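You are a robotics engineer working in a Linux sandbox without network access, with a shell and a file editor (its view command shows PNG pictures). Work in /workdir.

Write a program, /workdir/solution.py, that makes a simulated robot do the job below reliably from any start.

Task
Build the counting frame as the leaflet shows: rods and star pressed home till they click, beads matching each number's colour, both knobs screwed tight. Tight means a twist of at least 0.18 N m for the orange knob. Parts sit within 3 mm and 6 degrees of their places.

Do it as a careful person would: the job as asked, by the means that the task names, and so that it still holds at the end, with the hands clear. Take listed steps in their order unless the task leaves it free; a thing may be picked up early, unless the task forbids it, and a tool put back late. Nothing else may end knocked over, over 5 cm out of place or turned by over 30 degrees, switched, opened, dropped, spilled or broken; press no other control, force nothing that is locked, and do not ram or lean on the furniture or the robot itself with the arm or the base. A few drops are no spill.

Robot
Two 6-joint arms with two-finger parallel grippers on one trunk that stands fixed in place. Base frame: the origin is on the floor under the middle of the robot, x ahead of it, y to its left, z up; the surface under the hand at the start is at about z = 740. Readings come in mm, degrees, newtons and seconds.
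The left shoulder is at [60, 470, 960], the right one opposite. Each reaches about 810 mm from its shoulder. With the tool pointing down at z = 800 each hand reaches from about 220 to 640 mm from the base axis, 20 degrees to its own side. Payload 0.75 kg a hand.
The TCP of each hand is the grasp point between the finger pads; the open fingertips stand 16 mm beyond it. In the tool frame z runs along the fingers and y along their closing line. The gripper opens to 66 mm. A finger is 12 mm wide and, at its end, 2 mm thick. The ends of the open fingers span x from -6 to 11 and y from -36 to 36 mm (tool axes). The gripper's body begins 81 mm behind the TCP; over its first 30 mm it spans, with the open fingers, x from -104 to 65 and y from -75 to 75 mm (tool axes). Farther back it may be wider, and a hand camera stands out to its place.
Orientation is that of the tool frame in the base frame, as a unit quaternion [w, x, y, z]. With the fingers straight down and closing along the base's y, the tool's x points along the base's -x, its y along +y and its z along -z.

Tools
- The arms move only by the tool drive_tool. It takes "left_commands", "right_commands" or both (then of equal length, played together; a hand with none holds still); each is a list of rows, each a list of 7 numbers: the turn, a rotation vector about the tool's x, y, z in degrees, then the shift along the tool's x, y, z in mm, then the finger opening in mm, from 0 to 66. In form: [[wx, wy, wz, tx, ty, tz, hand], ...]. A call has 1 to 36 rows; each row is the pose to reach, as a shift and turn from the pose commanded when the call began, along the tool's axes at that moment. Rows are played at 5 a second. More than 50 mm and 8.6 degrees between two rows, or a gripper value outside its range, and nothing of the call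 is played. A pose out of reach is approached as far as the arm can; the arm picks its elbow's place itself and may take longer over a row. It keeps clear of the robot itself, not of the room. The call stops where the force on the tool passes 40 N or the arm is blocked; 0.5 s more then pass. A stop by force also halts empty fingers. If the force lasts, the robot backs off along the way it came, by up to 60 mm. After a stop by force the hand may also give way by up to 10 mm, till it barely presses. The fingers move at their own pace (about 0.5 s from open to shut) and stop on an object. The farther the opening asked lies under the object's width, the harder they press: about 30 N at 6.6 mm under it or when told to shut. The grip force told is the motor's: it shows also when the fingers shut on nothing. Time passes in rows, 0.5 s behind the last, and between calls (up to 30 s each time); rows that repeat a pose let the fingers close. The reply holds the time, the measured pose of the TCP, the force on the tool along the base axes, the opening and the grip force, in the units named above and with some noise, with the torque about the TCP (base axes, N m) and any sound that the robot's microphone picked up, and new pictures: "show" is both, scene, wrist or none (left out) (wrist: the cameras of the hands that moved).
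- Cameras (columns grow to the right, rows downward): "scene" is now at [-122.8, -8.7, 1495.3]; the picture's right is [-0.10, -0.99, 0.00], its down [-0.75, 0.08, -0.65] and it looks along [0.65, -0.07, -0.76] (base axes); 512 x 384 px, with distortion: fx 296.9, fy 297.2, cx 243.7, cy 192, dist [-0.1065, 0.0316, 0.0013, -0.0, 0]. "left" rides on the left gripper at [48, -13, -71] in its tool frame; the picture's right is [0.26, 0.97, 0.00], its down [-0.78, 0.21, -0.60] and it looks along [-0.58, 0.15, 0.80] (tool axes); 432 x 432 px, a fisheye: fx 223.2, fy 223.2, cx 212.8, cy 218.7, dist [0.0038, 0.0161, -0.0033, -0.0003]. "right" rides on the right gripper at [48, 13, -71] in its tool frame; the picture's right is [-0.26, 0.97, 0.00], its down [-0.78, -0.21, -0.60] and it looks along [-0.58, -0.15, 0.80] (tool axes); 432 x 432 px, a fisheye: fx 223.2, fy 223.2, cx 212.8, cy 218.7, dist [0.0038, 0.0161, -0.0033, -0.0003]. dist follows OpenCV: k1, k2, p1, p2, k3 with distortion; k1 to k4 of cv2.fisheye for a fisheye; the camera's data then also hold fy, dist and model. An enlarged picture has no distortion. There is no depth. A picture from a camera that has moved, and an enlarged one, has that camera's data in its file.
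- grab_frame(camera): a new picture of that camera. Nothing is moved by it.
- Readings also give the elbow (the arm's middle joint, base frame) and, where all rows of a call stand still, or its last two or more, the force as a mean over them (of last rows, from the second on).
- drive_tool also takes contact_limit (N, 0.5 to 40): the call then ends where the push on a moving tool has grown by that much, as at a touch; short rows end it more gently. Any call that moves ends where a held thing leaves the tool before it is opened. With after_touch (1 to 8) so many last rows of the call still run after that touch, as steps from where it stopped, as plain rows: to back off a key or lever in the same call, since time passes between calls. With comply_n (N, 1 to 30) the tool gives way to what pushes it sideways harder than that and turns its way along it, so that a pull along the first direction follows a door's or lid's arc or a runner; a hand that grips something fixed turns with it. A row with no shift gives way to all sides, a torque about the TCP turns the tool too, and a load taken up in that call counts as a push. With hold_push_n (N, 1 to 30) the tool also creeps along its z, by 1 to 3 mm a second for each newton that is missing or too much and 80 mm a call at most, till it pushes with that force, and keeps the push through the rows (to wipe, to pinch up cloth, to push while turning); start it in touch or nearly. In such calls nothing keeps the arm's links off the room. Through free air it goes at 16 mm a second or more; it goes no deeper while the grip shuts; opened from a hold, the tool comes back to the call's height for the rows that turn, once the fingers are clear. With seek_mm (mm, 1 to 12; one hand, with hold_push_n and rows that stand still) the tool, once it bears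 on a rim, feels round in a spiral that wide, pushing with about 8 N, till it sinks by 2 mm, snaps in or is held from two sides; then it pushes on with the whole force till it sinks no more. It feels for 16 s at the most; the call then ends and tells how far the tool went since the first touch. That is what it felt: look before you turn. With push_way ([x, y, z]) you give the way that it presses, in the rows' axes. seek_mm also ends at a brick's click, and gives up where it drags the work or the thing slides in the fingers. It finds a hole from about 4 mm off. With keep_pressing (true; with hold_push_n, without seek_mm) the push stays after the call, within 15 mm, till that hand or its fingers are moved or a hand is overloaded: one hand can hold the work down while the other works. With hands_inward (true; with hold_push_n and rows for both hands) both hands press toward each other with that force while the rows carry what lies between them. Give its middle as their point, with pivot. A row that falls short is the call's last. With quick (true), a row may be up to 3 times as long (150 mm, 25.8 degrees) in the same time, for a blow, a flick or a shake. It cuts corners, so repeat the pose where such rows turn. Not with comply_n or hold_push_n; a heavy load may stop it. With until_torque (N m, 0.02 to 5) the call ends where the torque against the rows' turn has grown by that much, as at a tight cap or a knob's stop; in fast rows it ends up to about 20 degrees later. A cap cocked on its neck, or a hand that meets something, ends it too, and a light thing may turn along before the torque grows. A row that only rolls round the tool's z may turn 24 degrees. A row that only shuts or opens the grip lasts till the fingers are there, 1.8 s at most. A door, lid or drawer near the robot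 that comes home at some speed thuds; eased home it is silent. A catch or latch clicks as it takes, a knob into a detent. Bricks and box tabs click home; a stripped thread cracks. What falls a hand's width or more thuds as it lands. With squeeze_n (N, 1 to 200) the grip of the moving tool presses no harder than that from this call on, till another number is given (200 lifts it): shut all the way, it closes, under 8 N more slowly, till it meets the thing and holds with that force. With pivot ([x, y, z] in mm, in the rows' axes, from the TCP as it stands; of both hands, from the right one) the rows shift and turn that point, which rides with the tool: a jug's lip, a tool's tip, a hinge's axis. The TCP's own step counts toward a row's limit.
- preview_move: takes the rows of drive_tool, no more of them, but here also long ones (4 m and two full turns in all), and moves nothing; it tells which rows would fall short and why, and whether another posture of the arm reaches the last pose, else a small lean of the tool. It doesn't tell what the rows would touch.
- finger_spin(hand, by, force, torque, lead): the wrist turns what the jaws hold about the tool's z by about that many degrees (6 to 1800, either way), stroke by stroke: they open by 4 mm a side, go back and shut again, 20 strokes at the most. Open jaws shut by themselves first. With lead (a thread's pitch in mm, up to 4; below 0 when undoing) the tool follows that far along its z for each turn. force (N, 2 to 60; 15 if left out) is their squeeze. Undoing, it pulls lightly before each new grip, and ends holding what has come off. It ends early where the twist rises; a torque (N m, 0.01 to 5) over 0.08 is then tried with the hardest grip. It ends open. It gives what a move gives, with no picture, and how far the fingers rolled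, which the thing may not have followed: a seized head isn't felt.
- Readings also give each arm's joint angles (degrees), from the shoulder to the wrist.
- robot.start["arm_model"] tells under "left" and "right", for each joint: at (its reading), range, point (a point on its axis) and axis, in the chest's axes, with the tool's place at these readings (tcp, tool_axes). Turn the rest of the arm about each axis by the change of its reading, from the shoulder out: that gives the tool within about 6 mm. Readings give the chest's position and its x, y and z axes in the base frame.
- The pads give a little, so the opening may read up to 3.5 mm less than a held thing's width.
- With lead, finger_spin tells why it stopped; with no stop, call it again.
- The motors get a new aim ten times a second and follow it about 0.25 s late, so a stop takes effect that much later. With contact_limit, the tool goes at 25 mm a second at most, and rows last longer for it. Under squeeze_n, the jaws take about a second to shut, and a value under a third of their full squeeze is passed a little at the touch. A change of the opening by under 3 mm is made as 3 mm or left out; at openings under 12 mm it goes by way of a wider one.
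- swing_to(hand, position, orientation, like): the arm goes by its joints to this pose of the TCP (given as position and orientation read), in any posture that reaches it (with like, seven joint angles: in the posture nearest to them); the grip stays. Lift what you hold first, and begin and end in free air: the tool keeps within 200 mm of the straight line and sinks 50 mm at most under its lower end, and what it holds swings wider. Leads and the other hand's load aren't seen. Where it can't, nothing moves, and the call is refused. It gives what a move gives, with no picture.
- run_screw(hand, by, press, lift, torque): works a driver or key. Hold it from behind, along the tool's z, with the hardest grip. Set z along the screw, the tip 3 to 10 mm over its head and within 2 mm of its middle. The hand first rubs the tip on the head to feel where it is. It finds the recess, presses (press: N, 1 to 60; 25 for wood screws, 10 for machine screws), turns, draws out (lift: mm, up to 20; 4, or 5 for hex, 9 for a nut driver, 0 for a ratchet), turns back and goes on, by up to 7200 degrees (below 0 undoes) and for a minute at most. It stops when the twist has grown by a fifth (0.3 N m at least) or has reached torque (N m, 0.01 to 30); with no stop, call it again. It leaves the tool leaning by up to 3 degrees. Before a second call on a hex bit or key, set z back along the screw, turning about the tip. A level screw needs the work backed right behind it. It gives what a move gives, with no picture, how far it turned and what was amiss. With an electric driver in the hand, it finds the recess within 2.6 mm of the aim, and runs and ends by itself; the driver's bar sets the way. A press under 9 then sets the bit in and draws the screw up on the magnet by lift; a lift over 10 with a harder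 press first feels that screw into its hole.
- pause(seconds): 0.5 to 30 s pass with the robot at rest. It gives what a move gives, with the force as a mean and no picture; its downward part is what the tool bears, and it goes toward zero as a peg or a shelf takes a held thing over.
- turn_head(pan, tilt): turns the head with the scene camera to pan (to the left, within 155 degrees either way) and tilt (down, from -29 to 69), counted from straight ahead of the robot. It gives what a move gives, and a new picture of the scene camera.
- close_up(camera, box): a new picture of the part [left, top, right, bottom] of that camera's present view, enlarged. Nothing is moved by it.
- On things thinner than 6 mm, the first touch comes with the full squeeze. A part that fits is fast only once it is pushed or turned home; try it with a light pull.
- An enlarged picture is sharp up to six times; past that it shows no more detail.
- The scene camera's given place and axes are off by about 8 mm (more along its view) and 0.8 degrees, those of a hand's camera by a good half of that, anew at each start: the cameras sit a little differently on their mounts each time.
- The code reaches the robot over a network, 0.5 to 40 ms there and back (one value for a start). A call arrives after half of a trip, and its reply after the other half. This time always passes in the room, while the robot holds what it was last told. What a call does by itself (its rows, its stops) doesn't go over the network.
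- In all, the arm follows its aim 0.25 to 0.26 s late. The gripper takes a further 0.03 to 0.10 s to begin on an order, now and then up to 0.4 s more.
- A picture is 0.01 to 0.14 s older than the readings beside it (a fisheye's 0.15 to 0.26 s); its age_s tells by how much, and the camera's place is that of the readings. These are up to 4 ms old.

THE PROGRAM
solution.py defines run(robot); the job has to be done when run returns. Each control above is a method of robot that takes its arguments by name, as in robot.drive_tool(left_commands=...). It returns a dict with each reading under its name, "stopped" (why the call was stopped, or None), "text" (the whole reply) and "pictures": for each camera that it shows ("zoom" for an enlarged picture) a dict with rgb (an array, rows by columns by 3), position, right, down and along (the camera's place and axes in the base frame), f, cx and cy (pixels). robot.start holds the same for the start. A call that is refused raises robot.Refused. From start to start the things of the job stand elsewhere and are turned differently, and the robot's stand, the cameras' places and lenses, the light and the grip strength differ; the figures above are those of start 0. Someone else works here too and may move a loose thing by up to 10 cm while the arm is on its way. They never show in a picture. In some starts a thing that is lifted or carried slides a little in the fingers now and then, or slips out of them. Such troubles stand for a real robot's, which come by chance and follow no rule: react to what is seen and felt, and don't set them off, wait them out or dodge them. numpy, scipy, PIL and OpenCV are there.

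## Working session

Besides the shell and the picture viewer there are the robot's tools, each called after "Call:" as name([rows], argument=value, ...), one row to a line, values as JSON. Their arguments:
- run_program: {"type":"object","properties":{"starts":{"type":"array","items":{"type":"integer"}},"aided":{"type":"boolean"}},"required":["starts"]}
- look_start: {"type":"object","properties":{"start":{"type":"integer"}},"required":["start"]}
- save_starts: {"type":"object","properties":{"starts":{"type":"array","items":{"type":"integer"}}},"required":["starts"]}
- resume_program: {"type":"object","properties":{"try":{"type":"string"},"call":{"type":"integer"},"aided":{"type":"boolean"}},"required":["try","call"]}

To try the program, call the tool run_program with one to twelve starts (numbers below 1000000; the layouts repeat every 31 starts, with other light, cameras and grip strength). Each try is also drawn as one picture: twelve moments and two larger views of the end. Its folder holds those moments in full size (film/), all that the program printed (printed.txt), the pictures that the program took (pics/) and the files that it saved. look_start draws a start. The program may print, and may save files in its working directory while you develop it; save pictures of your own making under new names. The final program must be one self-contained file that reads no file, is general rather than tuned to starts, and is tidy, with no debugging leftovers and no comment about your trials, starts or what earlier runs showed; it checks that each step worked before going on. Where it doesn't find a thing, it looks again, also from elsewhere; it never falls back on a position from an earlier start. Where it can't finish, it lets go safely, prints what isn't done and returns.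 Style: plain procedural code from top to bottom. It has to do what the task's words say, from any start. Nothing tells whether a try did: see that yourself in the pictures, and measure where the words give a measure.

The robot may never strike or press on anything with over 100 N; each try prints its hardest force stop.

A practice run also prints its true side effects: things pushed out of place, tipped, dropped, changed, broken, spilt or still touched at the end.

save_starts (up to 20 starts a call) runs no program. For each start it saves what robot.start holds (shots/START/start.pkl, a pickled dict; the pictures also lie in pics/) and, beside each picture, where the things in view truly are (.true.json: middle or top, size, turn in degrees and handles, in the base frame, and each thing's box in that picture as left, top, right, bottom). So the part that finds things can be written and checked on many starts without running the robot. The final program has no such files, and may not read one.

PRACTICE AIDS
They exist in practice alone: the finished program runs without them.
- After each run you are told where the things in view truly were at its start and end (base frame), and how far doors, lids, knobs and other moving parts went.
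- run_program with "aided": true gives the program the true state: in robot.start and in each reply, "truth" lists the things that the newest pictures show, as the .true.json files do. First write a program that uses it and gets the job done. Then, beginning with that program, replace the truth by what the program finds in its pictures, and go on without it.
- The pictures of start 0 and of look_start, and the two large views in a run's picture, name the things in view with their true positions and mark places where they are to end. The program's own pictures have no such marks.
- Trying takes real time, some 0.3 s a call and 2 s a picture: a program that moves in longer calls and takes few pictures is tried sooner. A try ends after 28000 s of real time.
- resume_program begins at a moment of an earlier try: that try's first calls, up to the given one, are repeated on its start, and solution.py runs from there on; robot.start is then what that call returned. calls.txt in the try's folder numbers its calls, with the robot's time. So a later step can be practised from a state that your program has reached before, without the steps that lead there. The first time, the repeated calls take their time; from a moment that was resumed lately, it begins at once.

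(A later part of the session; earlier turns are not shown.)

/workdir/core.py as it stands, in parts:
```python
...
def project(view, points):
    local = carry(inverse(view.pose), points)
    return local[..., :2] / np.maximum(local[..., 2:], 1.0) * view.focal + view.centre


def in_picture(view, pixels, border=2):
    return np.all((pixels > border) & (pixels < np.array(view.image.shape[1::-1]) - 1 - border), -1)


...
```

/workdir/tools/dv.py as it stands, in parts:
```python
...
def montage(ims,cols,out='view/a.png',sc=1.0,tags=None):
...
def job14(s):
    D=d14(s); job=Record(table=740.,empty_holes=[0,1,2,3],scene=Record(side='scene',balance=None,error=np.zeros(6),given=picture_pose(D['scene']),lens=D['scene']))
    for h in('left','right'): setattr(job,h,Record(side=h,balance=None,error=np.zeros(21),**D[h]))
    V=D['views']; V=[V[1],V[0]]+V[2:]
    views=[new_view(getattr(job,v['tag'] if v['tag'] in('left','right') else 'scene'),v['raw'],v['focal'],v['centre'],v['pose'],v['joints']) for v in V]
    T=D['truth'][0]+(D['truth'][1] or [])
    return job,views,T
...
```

```bash
cd /workdir; cut -c1-200 runs/030_start0/log.txt | grep -v settle
```

```text
[458 0s] PLAN knob 5.93 46.0 [ 22.18  33.08 101.32   0.32  43.71  -7.13] tilt 0.33
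[461 740s] look knob support 0.89 55 step [-0.58 -0.62 -0.76  0.02 -0.13  0.  ]
[463 745s] grip 26.5 [ 1.8   0.56  0.43 -0.06 -0.22  0.1 ]
[464 747s] hover 2.98 [56.56 17.2  95.56 -0.06 64.84 -2.2 ]
[467 750s] load knob support 0.81 51 step [-0.48  0.12  2.18  0.11  0.85  0.04] sd [0.12 0.08 0.22 1.79 3.24 4.27]
[468 750s] frame 0.72 153 [-0.26 -0.04 -0.03 -0.04 -0.02  0.02] at touch [-0.26  0.05  0.06]
[468 750s] ecc [ 1.61  0.13 25.61]
[472 760s]    mate [0. 0. 0.] [-0.28 -0.44 -4.17 -0.    0.   -0.39] depth 1.83 [-1.6 -3.4  4.8] 26.2
[473 762s] back off [-3.5   1.1   2.75] j5 -153.44 lag -1.56 F [ 1.7 -3.5  4.5] M [-0.11, -0.01, -0.4] 26.5 30.1
[474 768s] stroke 0 None off [-2.7   1.87  3.52] j5 154.31 lag 0.69 F [ 0.  -2.   4.6] M [-0.18, 0.03, 0.02] 26.5 30.8
[477 773s] open off [-2.74  1.34  3.74] j5 -154.97 lag -0.03 F [0.1 2.5 0.5] M [0.07, -0.04, -0.03] 37.5 0.5
[479 774s] look knob support 0.92 58 step [0.73 4.03 4.77 0.09 0.03 0.  ]
[480 775s] shut off [-1.96  0.85  3.74] j5 -154.95 lag -0.05 F [1.1 2.  0.6] M [0.25, 0.13, -0.05] 26.5 30.0
[481 781s] stroke 1 None off [-3.51  3.97  4.09] j5 154.43 lag 0.57 F [ 0.6 -0.3  1.1] M [-0.2, -0.11, 0.01] 26.5 30.2
[484 786s] open off [-3.52  4.31  4.09] j5 -155.3 lag 0.3 F [-1.1 -0.6 -2.2] M [0.09, -0.13, 0.04] 37.5 0.1
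[486 787s] look knob support 0.92 58 step [ 3.36 -2.03  3.6   0.11  0.04 -0.  ]
[487 788s] shut off [-3.14  3.82  3.69] j5 -155.22 lag 0.22 F [-0.8  1.6 -0.5] M [0.07, 0.03, 0.01] 26.5 30.0
[488 794s] stroke 2 None off [-3.76  6.04  4.57] j5 154.15 lag 0.85 F [0.8 0.8 1.6] M [-0.25, 0.03, 0.05] 26.2 29.8
[491 800s] open off [-4.22  6.42  4.87] j5 -155.0 lag 0.0 F [ 2.1  2.  -0.5] M [-0.13, 0.04, -0.02] 38.2 0.1
[493 801s] look knob support 0.9 57 step [ 3.88 -3.88  2.42  0.1   0.04 -0.  ]
[494 802s] shut off [-3.67  5.96  4.79] j5 -154.91 lag -0.09 F [1.4 1.9 1.5] M [-0.35, 0.05, 0.0] 26.5 29.5
[495 806s] stroke 3 None off [-3.56  6.9   5.34] j5 154.38 lag 0.62 F [ 1.8  0.2 -0.3] M [-0.11, 0.06, 0.03] 26.5 29.8
[498 811s] open off [-3.62  7.39  4.83] j5 -154.59 lag -0.41 F [-0.1 -1.  -2. ] M [0.07, 0.01, -0.02] 38.5 0.0
[500 812s] look knob support 0.94 59 step [ 3.51 -5.29  1.38  0.04  0.02  0.  ]
[501 814s] shut off [-3.86  6.93  4.66] j5 -154.96 lag -0.04 F [0.6 1.8 5.2] M [-0.21, 0.08, -0.07] 26.5 30.2
[502 818s] stroke 4 None off [-3.11  7.83  5.42] j5 154.49 lag 0.51 F [0.1 0.9 0.5] M [-0.13, -0.06, -0.01] 26.5 29.9
[505 823s] open off [-2.87  8.35  5.31] j5 -154.68 lag -0.32 F [-0.1 -0.6 -0.6] M [0.09, -0.04, -0.03] 37.5 0.1
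[507 824s] look knob support 0.95 60 step [ 3.2  -6.61  0.49  0.06  0.02  0.  ]
[508 825s] shut off [-2.85  8.    5.22] j5 -155.11 lag 0.11 F [0.  1.8 5.7] M [-0.02, 0.21, -0.03] 26.2 30.0
[509 830s] stroke 5 None off [-2.4   9.19  5.99] j5 154.4 lag 0.6 F [-0.4  0.8 -0.3] M [-0.04, 0.37, 0.08] 26.2 30.2
[512 836s] open off [-2.16  9.72  6.18] j5 -154.66 lag -0.34 F [-0.8 -0.7 -1.4] M [0.12, -0.04, -0.04] 38.2 0.1
[514 837s] look knob support 0.95 60 step [ 3.04 -7.41 -0.91  0.03  0.02  0.  ]
[515 838s] shut off [-2.14  9.36  5.99] j5 -154.98 lag -0.02 F [0.9 2.9 3. ] M [-0.17, 0.1, -0.06] 26.2 30.4
[516 840s]   * drive_tool stopped in row 6 (right hand): the torque grew by the amount asked; the commanded pose is now the measured one
[516 840s] stroke 6 stopped in row 6 (right hand): the torque grew by the amount asked; the commanded pose is now the measured one off [-1.8   9.43  6.29] j5 -40.2 lag 0.0 F [ 0.8  0.8 -0.3] M [0.0, -
[520 844s] shut off [-2.82  8.5   4.22] j5 -60.94 lag 0.94 F [-0.3  0.7  0.8] M [-0.12, 0.12, 0.03] 26.5 30.3
[521 845s] step off [-2.82  8.5   4.23] j5 -59.97 lag 1.97 F [0.1 1.3 0. ] M [-0.16, 0.28, 0.19] 26.5 30.0
[522 846s] step off [-2.66  8.42  4.02] j5 -58.11 lag 2.11 F [-1.   0.6  0.3] M [0.0, -0.15, 0.24] 26.5 30.3
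[523 848s] step off [-2.65  8.25  3.93] j5 -56.42 lag 2.42 F [-1.2 -0.8  0. ] M [0.08, -0.12, 0.23] 26.5 29.9
[524 849s] step off [-2.58  8.17  3.73] j5 -54.29 lag 2.29 F [-2.3  0.1  0.1] M [0.03, -0.12, 0.33] 26.5 30.1
[525 850s] step off [-1.87  8.01  3.62] j5 -48.61 lag 2.61 F [-1.5 -1.5 -0.2] M [0.09, -0.04, 0.37] 26.5 30.3
[526 852s] step off [-1.53  7.5   3.84] j5 -42.29 lag 2.29 F [ 0.9  1.3 -1. ] M [-0.13, 0.19, 0.3] 26.5 30.4
[527 853s] step off [-1.76  7.79  3.82] j5 -36.12 lag 2.12 F [0.  0.3 0.4] M [0.0, 0.05, 0.24] 26.2 29.7
[528 855s] step off [-1.92  7.75  3.54] j5 -29.99 lag 1.99 F [-0.2  2.1 -0.4] M [-0.07, 0.14, 0.23] 26.2 30.3
[529 856s] step off [-1.99  7.78  3.43] j5 -24.91 lag 2.91 F [-1.5  0.2  0.1] M [0.05, -0.08, 0.41] 26.5 30.3
[530 858s] step off [-1.98  7.63  3.24] j5 -18.68 lag 2.68 F [-1.5  0.4  0. ] M [0.03, 0.13, 0.36] 26.5 30.2
[531 859s] step off [-1.88  7.48  3.05] j5 -12.22 lag 2.22 F [-0.7  0.5 -0.3] M [-0.01, 0.11, 0.25] 26.2 29.8
[532 861s] step off [-2.17  7.33  2.96] j5 -6.42 lag 2.42 F [ 0.1  0.8 -0.7] M [-0.05, -0.02, 0.28] 26.2 30.6
[537 865s] look knob support 1.0 62 step [ 1.69 -8.69 -1.44  0.23 -0.04  0.  ]
[538 865s] PLAN star 4.41 62.0 [17.74 54.47 59.99 -4.52 55.3  29.68] tilt 9.08
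[541 870s] look star support 0.99 113 step [-3.55  0.34  1.42 -0.03 -0.88  0.31]
[546 882s] grip 42.5 [ 0.66  1.94  1.05  0.95 -0.9  -0.19]
[547 884s] hover 2.9 [64.62 29.75 76.3  -0.96 61.01 12.55]
[550 889s] load star support 0.85 93 step [ 0.19  0.12 -1.1   0.66 -1.22  4.59] sd [0.09 0.06 0.16 0.56 0.4  0.24]
[551 889s] frame 1.0 210 [ 2.9  -8.8  -0.31  0.05 -0.01 -0.67] at touch [ 2.87 -9.13 -0.3 ]
[556 900s]    mate [0. 0. 0.] [-0.68 -0.29 -8.24 -0.    0.   -0.05] depth -0.24 [-2.9 -4.1  4.1] 42.5
[557 902s]    mate [0. 0. 0.] [-0.96  0.07 -8.06 -0.    0.   -0.05] depth -0.06 [-2.1 -3.3  9.5] 42.5
[558 904s]    mate [1.2 0.  0. ] [ 0.22 -0.49 -8.44 -0.    0.    0.05] depth -0.44 [-2.6 -4.7  6.6] 42.5
[559 906s]    mate [0.  1.2 0. ] [-1.05  0.44 -8.38 -0.    0.    0.21] depth -0.38 [-1.6 -4.  11.2] 42.5
[560 908s]    mate [-1.2  0.   0. ] [-1.28  0.31 -1.51 -0.    0.   -0.15] depth 6.49 [-0.6 -1.7 -2.4] 42.5
[561 910s]    press 9 [ 0.38  0.75 -5.18] [-0.6 -1.1 -1.5] False
[562 912s]    press 15 [ 0.37  0.69 -1.89] [2.1 2.1 6.4] False
[563 913s]    press 20 [ 0.23  0.61 -1.61] [ 3.6  3.3 14.6] False
[569 920s] look star support 0.99 113 step [ 2.75 -9.84 -0.33  0.24 -0.28  1.28]
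[569 920s] on top [ 2.72 -9.87 -0.  ] 0.0
[573 928s]    touch [-0.47 -0.7  -4.02 -0.    0.   -0.19] [ 0.5 -0.5  0.3] 1.2
[574 930s]    press 8 [ 0.56  1.36 -6.64] [-2.8 -5.8 -0.9] False
[575 932s]    press 14 [ 1.03  0.95 -1.8 ] [ 0.3 -0.4  2.4] False
[576 934s]    press 20 [ 1.17  0.67 -1.39] [ 1.6  2.1 15.5] False
[577 935s]    press 25 [ 1.26  0.67 -1.39] [-1.  -3.7 14.2] False
[578 937s]   * drive_tool heard: snap
[578 937s]    press 30 [ 1.04  0.71 -0.12] [-0.3  0.  16.6] True
```

```bash
cd /workdir
for r in runs/014_* runs/015_* runs/018_* runs/019* runs/02[5-9]* runs/030*; do echo $r $(stat -c %y $r/film.png | cut -c12-19) $(stat -c %y $r/solution.py | cut -c12-19) $(tail -1 $r/calls.txt); done; head -5 runs/030_start0/calls.txt; cat runs/030_start0/printed.txt; ls -la --time-style=full-iso runs/030_start0/v | head -20
```

```text
runs/014_start10 00:00:00 00:24:37 27 23.1 s swing_to
runs/014_start12 00:00:00 00:25:04 27 23.6 s swing_to
runs/014_start14 00:00:00 00:25:04 31 29.6 s swing_to
runs/014_start16 00:00:00 00:24:30 27 23.4 s swing_to
runs/014_start17 00:00:00 00:25:08 31 26.9 s swing_to
runs/014_start3 00:00:00 00:24:37 29 26.1 s swing_to
runs/014_start7 00:00:00 00:24:29 29 26.3 s swing_to
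runs/014_start8 00:00:00 00:25:10 29 25.9 s swing_to
runs/015_start10 00:00:00 00:29:26 136 139.9 s swing_to
runs/015_start3 00:00:00 00:29:26 136 143.6 s swing_to
runs/015_start8 00:00:00 00:29:27 136 135.1 s swing_to
runs/018_start0 00:00:00 01:33:58 48 48.7 s close_up
runs/018_start3 00:00:00 01:33:58 48 49.2 s close_up
runs/019_start0 00:00:00 01:35:11 108 164.5 s close_up
runs/025_start0 00:00:00 02:04:03 417 584.7 s drive_tool
runs/026_start0 00:00:00 02:09:00 327 710.0 s drive_tool
runs/027_start0 00:00:00 02:16:38 356 619.8 s drive_tool
runs/028_start0 00:00:00 02:27:31 458 734.3 s close_up
runs/029_start0 00:00:00 02:38:51 496 873.3 s close_up
runs/030_start0 00:00:00 02:52:14 584 946.6 s drive_tool
1 1.6 s swing_to
2 3.3 s swing_to
3 4.3 s turn_head
4 4.4 s close_up
5 4.5 s close_up
total 2980
drwxr-xr-x 2 agent agent   4096 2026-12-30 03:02:26.939442496 +0000 .
drwxr-xr-x 5 agent agent   4096 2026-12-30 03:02:50.791443368 +0000 ..
-rw-r--r-- 1 agent agent 160687 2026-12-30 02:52:19.615420299 +0000 461.pkl
-rw-r--r-- 1 agent agent 192129 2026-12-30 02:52:28.313399720 +0000 467.pkl
-rw-r--r-- 1 agent agent 199837 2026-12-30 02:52:28.759420633 +0000 468.pkl
-rw-r--r-- 1 agent agent 175879 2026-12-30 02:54:00.845399544 +0000 479.pkl
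-rw-r--r-- 1 agent agent 173992 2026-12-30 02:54:48.033104962 +0000 486.pkl
-rw-r--r-- 1 agent agent 176790 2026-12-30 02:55:36.611667446 +0000 493.pkl
-rw-r--r-- 1 agent agent 173309 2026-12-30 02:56:12.042314614 +0000 500.pkl
-rw-r--r-- 1 agent agent 177986 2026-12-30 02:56:49.336407131 +0000 507.pkl
-rw-r--r-- 1 agent agent 177885 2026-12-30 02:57:29.164792947 +0000 514.pkl
-rw-r--r-- 1 agent agent 187988 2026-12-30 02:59:35.782934070 +0000 537.pkl
-rw-r--r-- 1 agent agent 194613 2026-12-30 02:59:36.357892476 +0000 538.pkl
-rw-r--r-- 1 agent agent 167640 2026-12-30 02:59:39.474501850 +0000 541.pkl
-rw-r--r-- 1 agent agent 213500 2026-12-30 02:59:55.137964607 +0000 550.pkl
-rw-r--r-- 1 agent agent 221211 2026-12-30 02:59:55.816604746 +0000 551.pkl
-rw-r--r-- 1 agent agent 206569 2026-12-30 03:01:28.780183755 +0000 569.pkl
-rw-r--r-- 1 agent agent 211073 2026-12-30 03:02:26.942436908 +0000 583.pkl
```

```bash
cd /workdir; python3 - <<'EOF'
import json,glob
for s in range(20):
    T={}
    for f in glob.glob(f'shots/{s}/pics/*.true.json'):
        d=json.load(open(f)); d=d if isinstance(d,list) else d.get('things',d)
        for t in d: T.setdefault(t['name'],t)
    if s==0: print(T['top rail'])
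    g=lambda n:(T[n].get('middle'),T[n].get('turn',T[n].get('turned')),T[n].get('size')) if n in T else None
    print(s,'base',g('counting frame base')[:2] if g('counting frame base') else None,'rail',g('top rail'),'rod',g('bead rod')[0] if g('bead rod') else None)
EOF
```

```text
{'name': 'top rail', 'centre': [524.0, -163.0, 761.0], 'size': [270.0, 28.0, 21.0], 'yaw': -17.0, 'tilt': 12, 'foot_top_z': [740.0, 782.0], 'box': [263, 158, 283, 224]}
0 base (None, None) rail (None, None, [270.0, 28.0, 21.0]) rod None
1 base (None, None) rail (None, None, [270.0, 28.0, 21.0]) rod None
2 base (None, None) rail (None, None, [270.0, 28.0, 21.0]) rod None
3 base (None, None) rail (None, None, [270.0, 28.0, 21.0]) rod None
4 base (None, None) rail (None, None, [270.0, 28.0, 21.0]) rod None
5 base (None, None) rail (None, None, [270.0, 28.0, 21.0]) rod None
6 base (None, None) rail (None, None, [270.0, 28.0, 21.0]) rod None
7 base (None, None) rail (None, None, [270.0, 28.0, 21.0]) rod None
8 base (None, None) rail (None, None, [270.0, 28.0, 21.0]) rod None
9 base (None, None) rail (None, None, [270.0, 28.0, 21.0]) rod None
10 base (None, None) rail (None, None, [270.0, 28.0, 21.0]) rod None
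11 base (None, None) rail (None, None, [270.0, 28.0, 21.0]) rod None
12 base (None, None) rail (None, None, [270.0, 28.0, 21.0]) rod None
13 base (None, None) rail (None, None, [270.0, 28.0, 21.0]) rod None
14 base (None, None) rail (None, None, [270.0, 28.0, 21.0]) rod None
15 base (None, None) rail (None, None, [270.0, 28.0, 21.0]) rod None
16 base (None, None) rail (None, None, [270.0, 28.0, 21.0]) rod None
17 base (None, None) rail (None, None, [270.0, 28.0, 21.0]) rod None
18 base (None, None) rail (None, None, [270.0, 28.0, 21.0]) rod None
19 base (None, None) rail (None, None, [270.0, 28.0, 21.0]) rod None
```

```bash
cd /workdir; python3 - <<'EOF'
import json,glob
import numpy as np
for s in range(20):
    T={};R=set();B=set()
    for f in glob.glob(f'shots/{s}/pics/*.true.json'):
        d=json.load(open(f)); d=d if isinstance(d,list) else d.get('things',d)
        for t in d:
            T.setdefault(t['name'],t)
            if t['name']=='bead rod': R.add(tuple(t['centre'][:2]))
            elif 'bead' in t['name']: B.add(tuple(t['centre'][:2]))
    g=lambda n:([int(x) for x in T[n]['centre']],int(T[n]['yaw']),T[n].get('tilt',0)) if n in T else None
    print(s,'base',g('counting frame base')[:2] if g('counting frame base') else None,'rail',g('top rail'),'rods',np.mean(list(R),0).round() if R else None,'beads',np.mean(list(B),0).round() if B else None)
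EOF
```

```text
0 base ([506, 61, 813], -25) rail ([524, -163, 761], -17, 12) rods [ 551. -383.] beads [542. 343.]
1 base ([565, 29, 813], -102) rail ([365, -94, 750], -81, 0) rods [ 560. -378.] beads [542. 379.]
2 base ([495, 56, 813], -30) rail ([548, -223, 763], 2, 0) rods [ 554. -371.] beads [549. 364.]
3 base ([517, -68, 813], 145) rail ([560, -330, 763], 0, 0) rods [ 560. -478.] beads [563. 260.]
4 base ([497, 54, 813], -24) rail ([560, -230, 763], 0, 0) rods [ 560. -378.] beads [546. 356.]
5 base ([523, 56, 813], -171) rail ([499, -130, 750], 7, 0) rods [ 548. -388.] beads [566. 362.]
6 base ([545, 72, 813], -97) rail ([543, -192, 765], 165, 2) rods [ 560. -378.] beads [546. 360.]
7 base ([554, -99, 813], -83) rail ([561, -339, 763], -3, 0) rods [ 529. -486.] beads [565. 259.]
8 base ([553, 83, 813], -65) rail ([559, -411, 752], 179, 9) rods [ 560. -328.] beads [567. 410.]
9 base ([506, 12, 813], -48) rail ([560, -230, 763], 0, 0) rods [ 560. -378.] beads [567. 360.]
10 base ([527, -12, 813], -89) rail ([560, -280, 763], 0, 0) rods [ 560. -428.] beads [541. 332.]
11 base ([585, 20, 813], 91) rail ([533, -225, 765], 168, 1) rods [ 544. -395.] beads [554. 367.]
12 base ([508, -14, 813], -162) rail ([560, -330, 763], 0, 0) rods [ 560. -478.] beads [567. 258.]
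13 base ([545, -2, 813], -171) rail ([589, -213, 761], -21, 9) rods [ 605. -440.] beads [597. 293.]
14 base ([536, 103, 813], -126) rail ([503, -116, 764], -117, 6) rods [ 555. -328.] beads [563. 414.]
15 base ([502, 24, 813], 18) rail ([494, -151, 750], 178, 0) rods [ 557. -396.] beads [558. 363.]
16 base ([527, -33, 813], 50) rail ([533, -212, 757], -179, 35) rods [ 560. -428.] beads [547. 308.]
17 base ([503, 41, 813], -84) rail ([511, -451, 761], -13, 9) rods [ 560. -378.] beads [558. 357.]
18 base ([513, 54, 813], -132) rail ([535, -205, 765], -1, 0) rods [ 551. -380.] beads [542. 386.]
19 base ([495, 37, 813], -66) rail ([555, -236, 763], -2, 0) rods [ 550. -384.] beads [543. 353.]
```

```bash
cd /workdir; python3 - <<'EOF'
from tools.dv import *
job,views,T=job14(16)
print([t for t in T if 'rail' in t['name']][:1])
print([(v.camera.side,v.image.shape) for v in views])
P=np.array([533,-212,757.])
ims=[]
for v in views:
    uv=project(v,P)
    if in_picture(v,uv,20): ims.append(v.image)
montage(ims[:4],4,sc=.75)
EOF
```

```text
[{'name': 'top rail', 'centre': [533.0, -212.0, 757.0], 'size': [270.0, 28.0, 21.0], 'yaw': -179.0, 'tilt': 35, 'foot_top_z': [740.0, 773.0]}]
[('scene', (384, 512, 3)), ('scene', (384, 512, 3)), ('scene', (384, 512, 3)), ('scene', (384, 512, 3)), ('scene', (384, 512, 3)), ('scene', (384, 512, 3)), ('left', (432, 432, 3)), ('left', (432, 432, 3)), ('left', (432, 432, 3)), ('left', (432, 432, 3)), ('right', (432, 432, 3)), ('right', (432, 432, 3)), ('right', (432, 432, 3)), ('right', (432, 432, 3))]
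```

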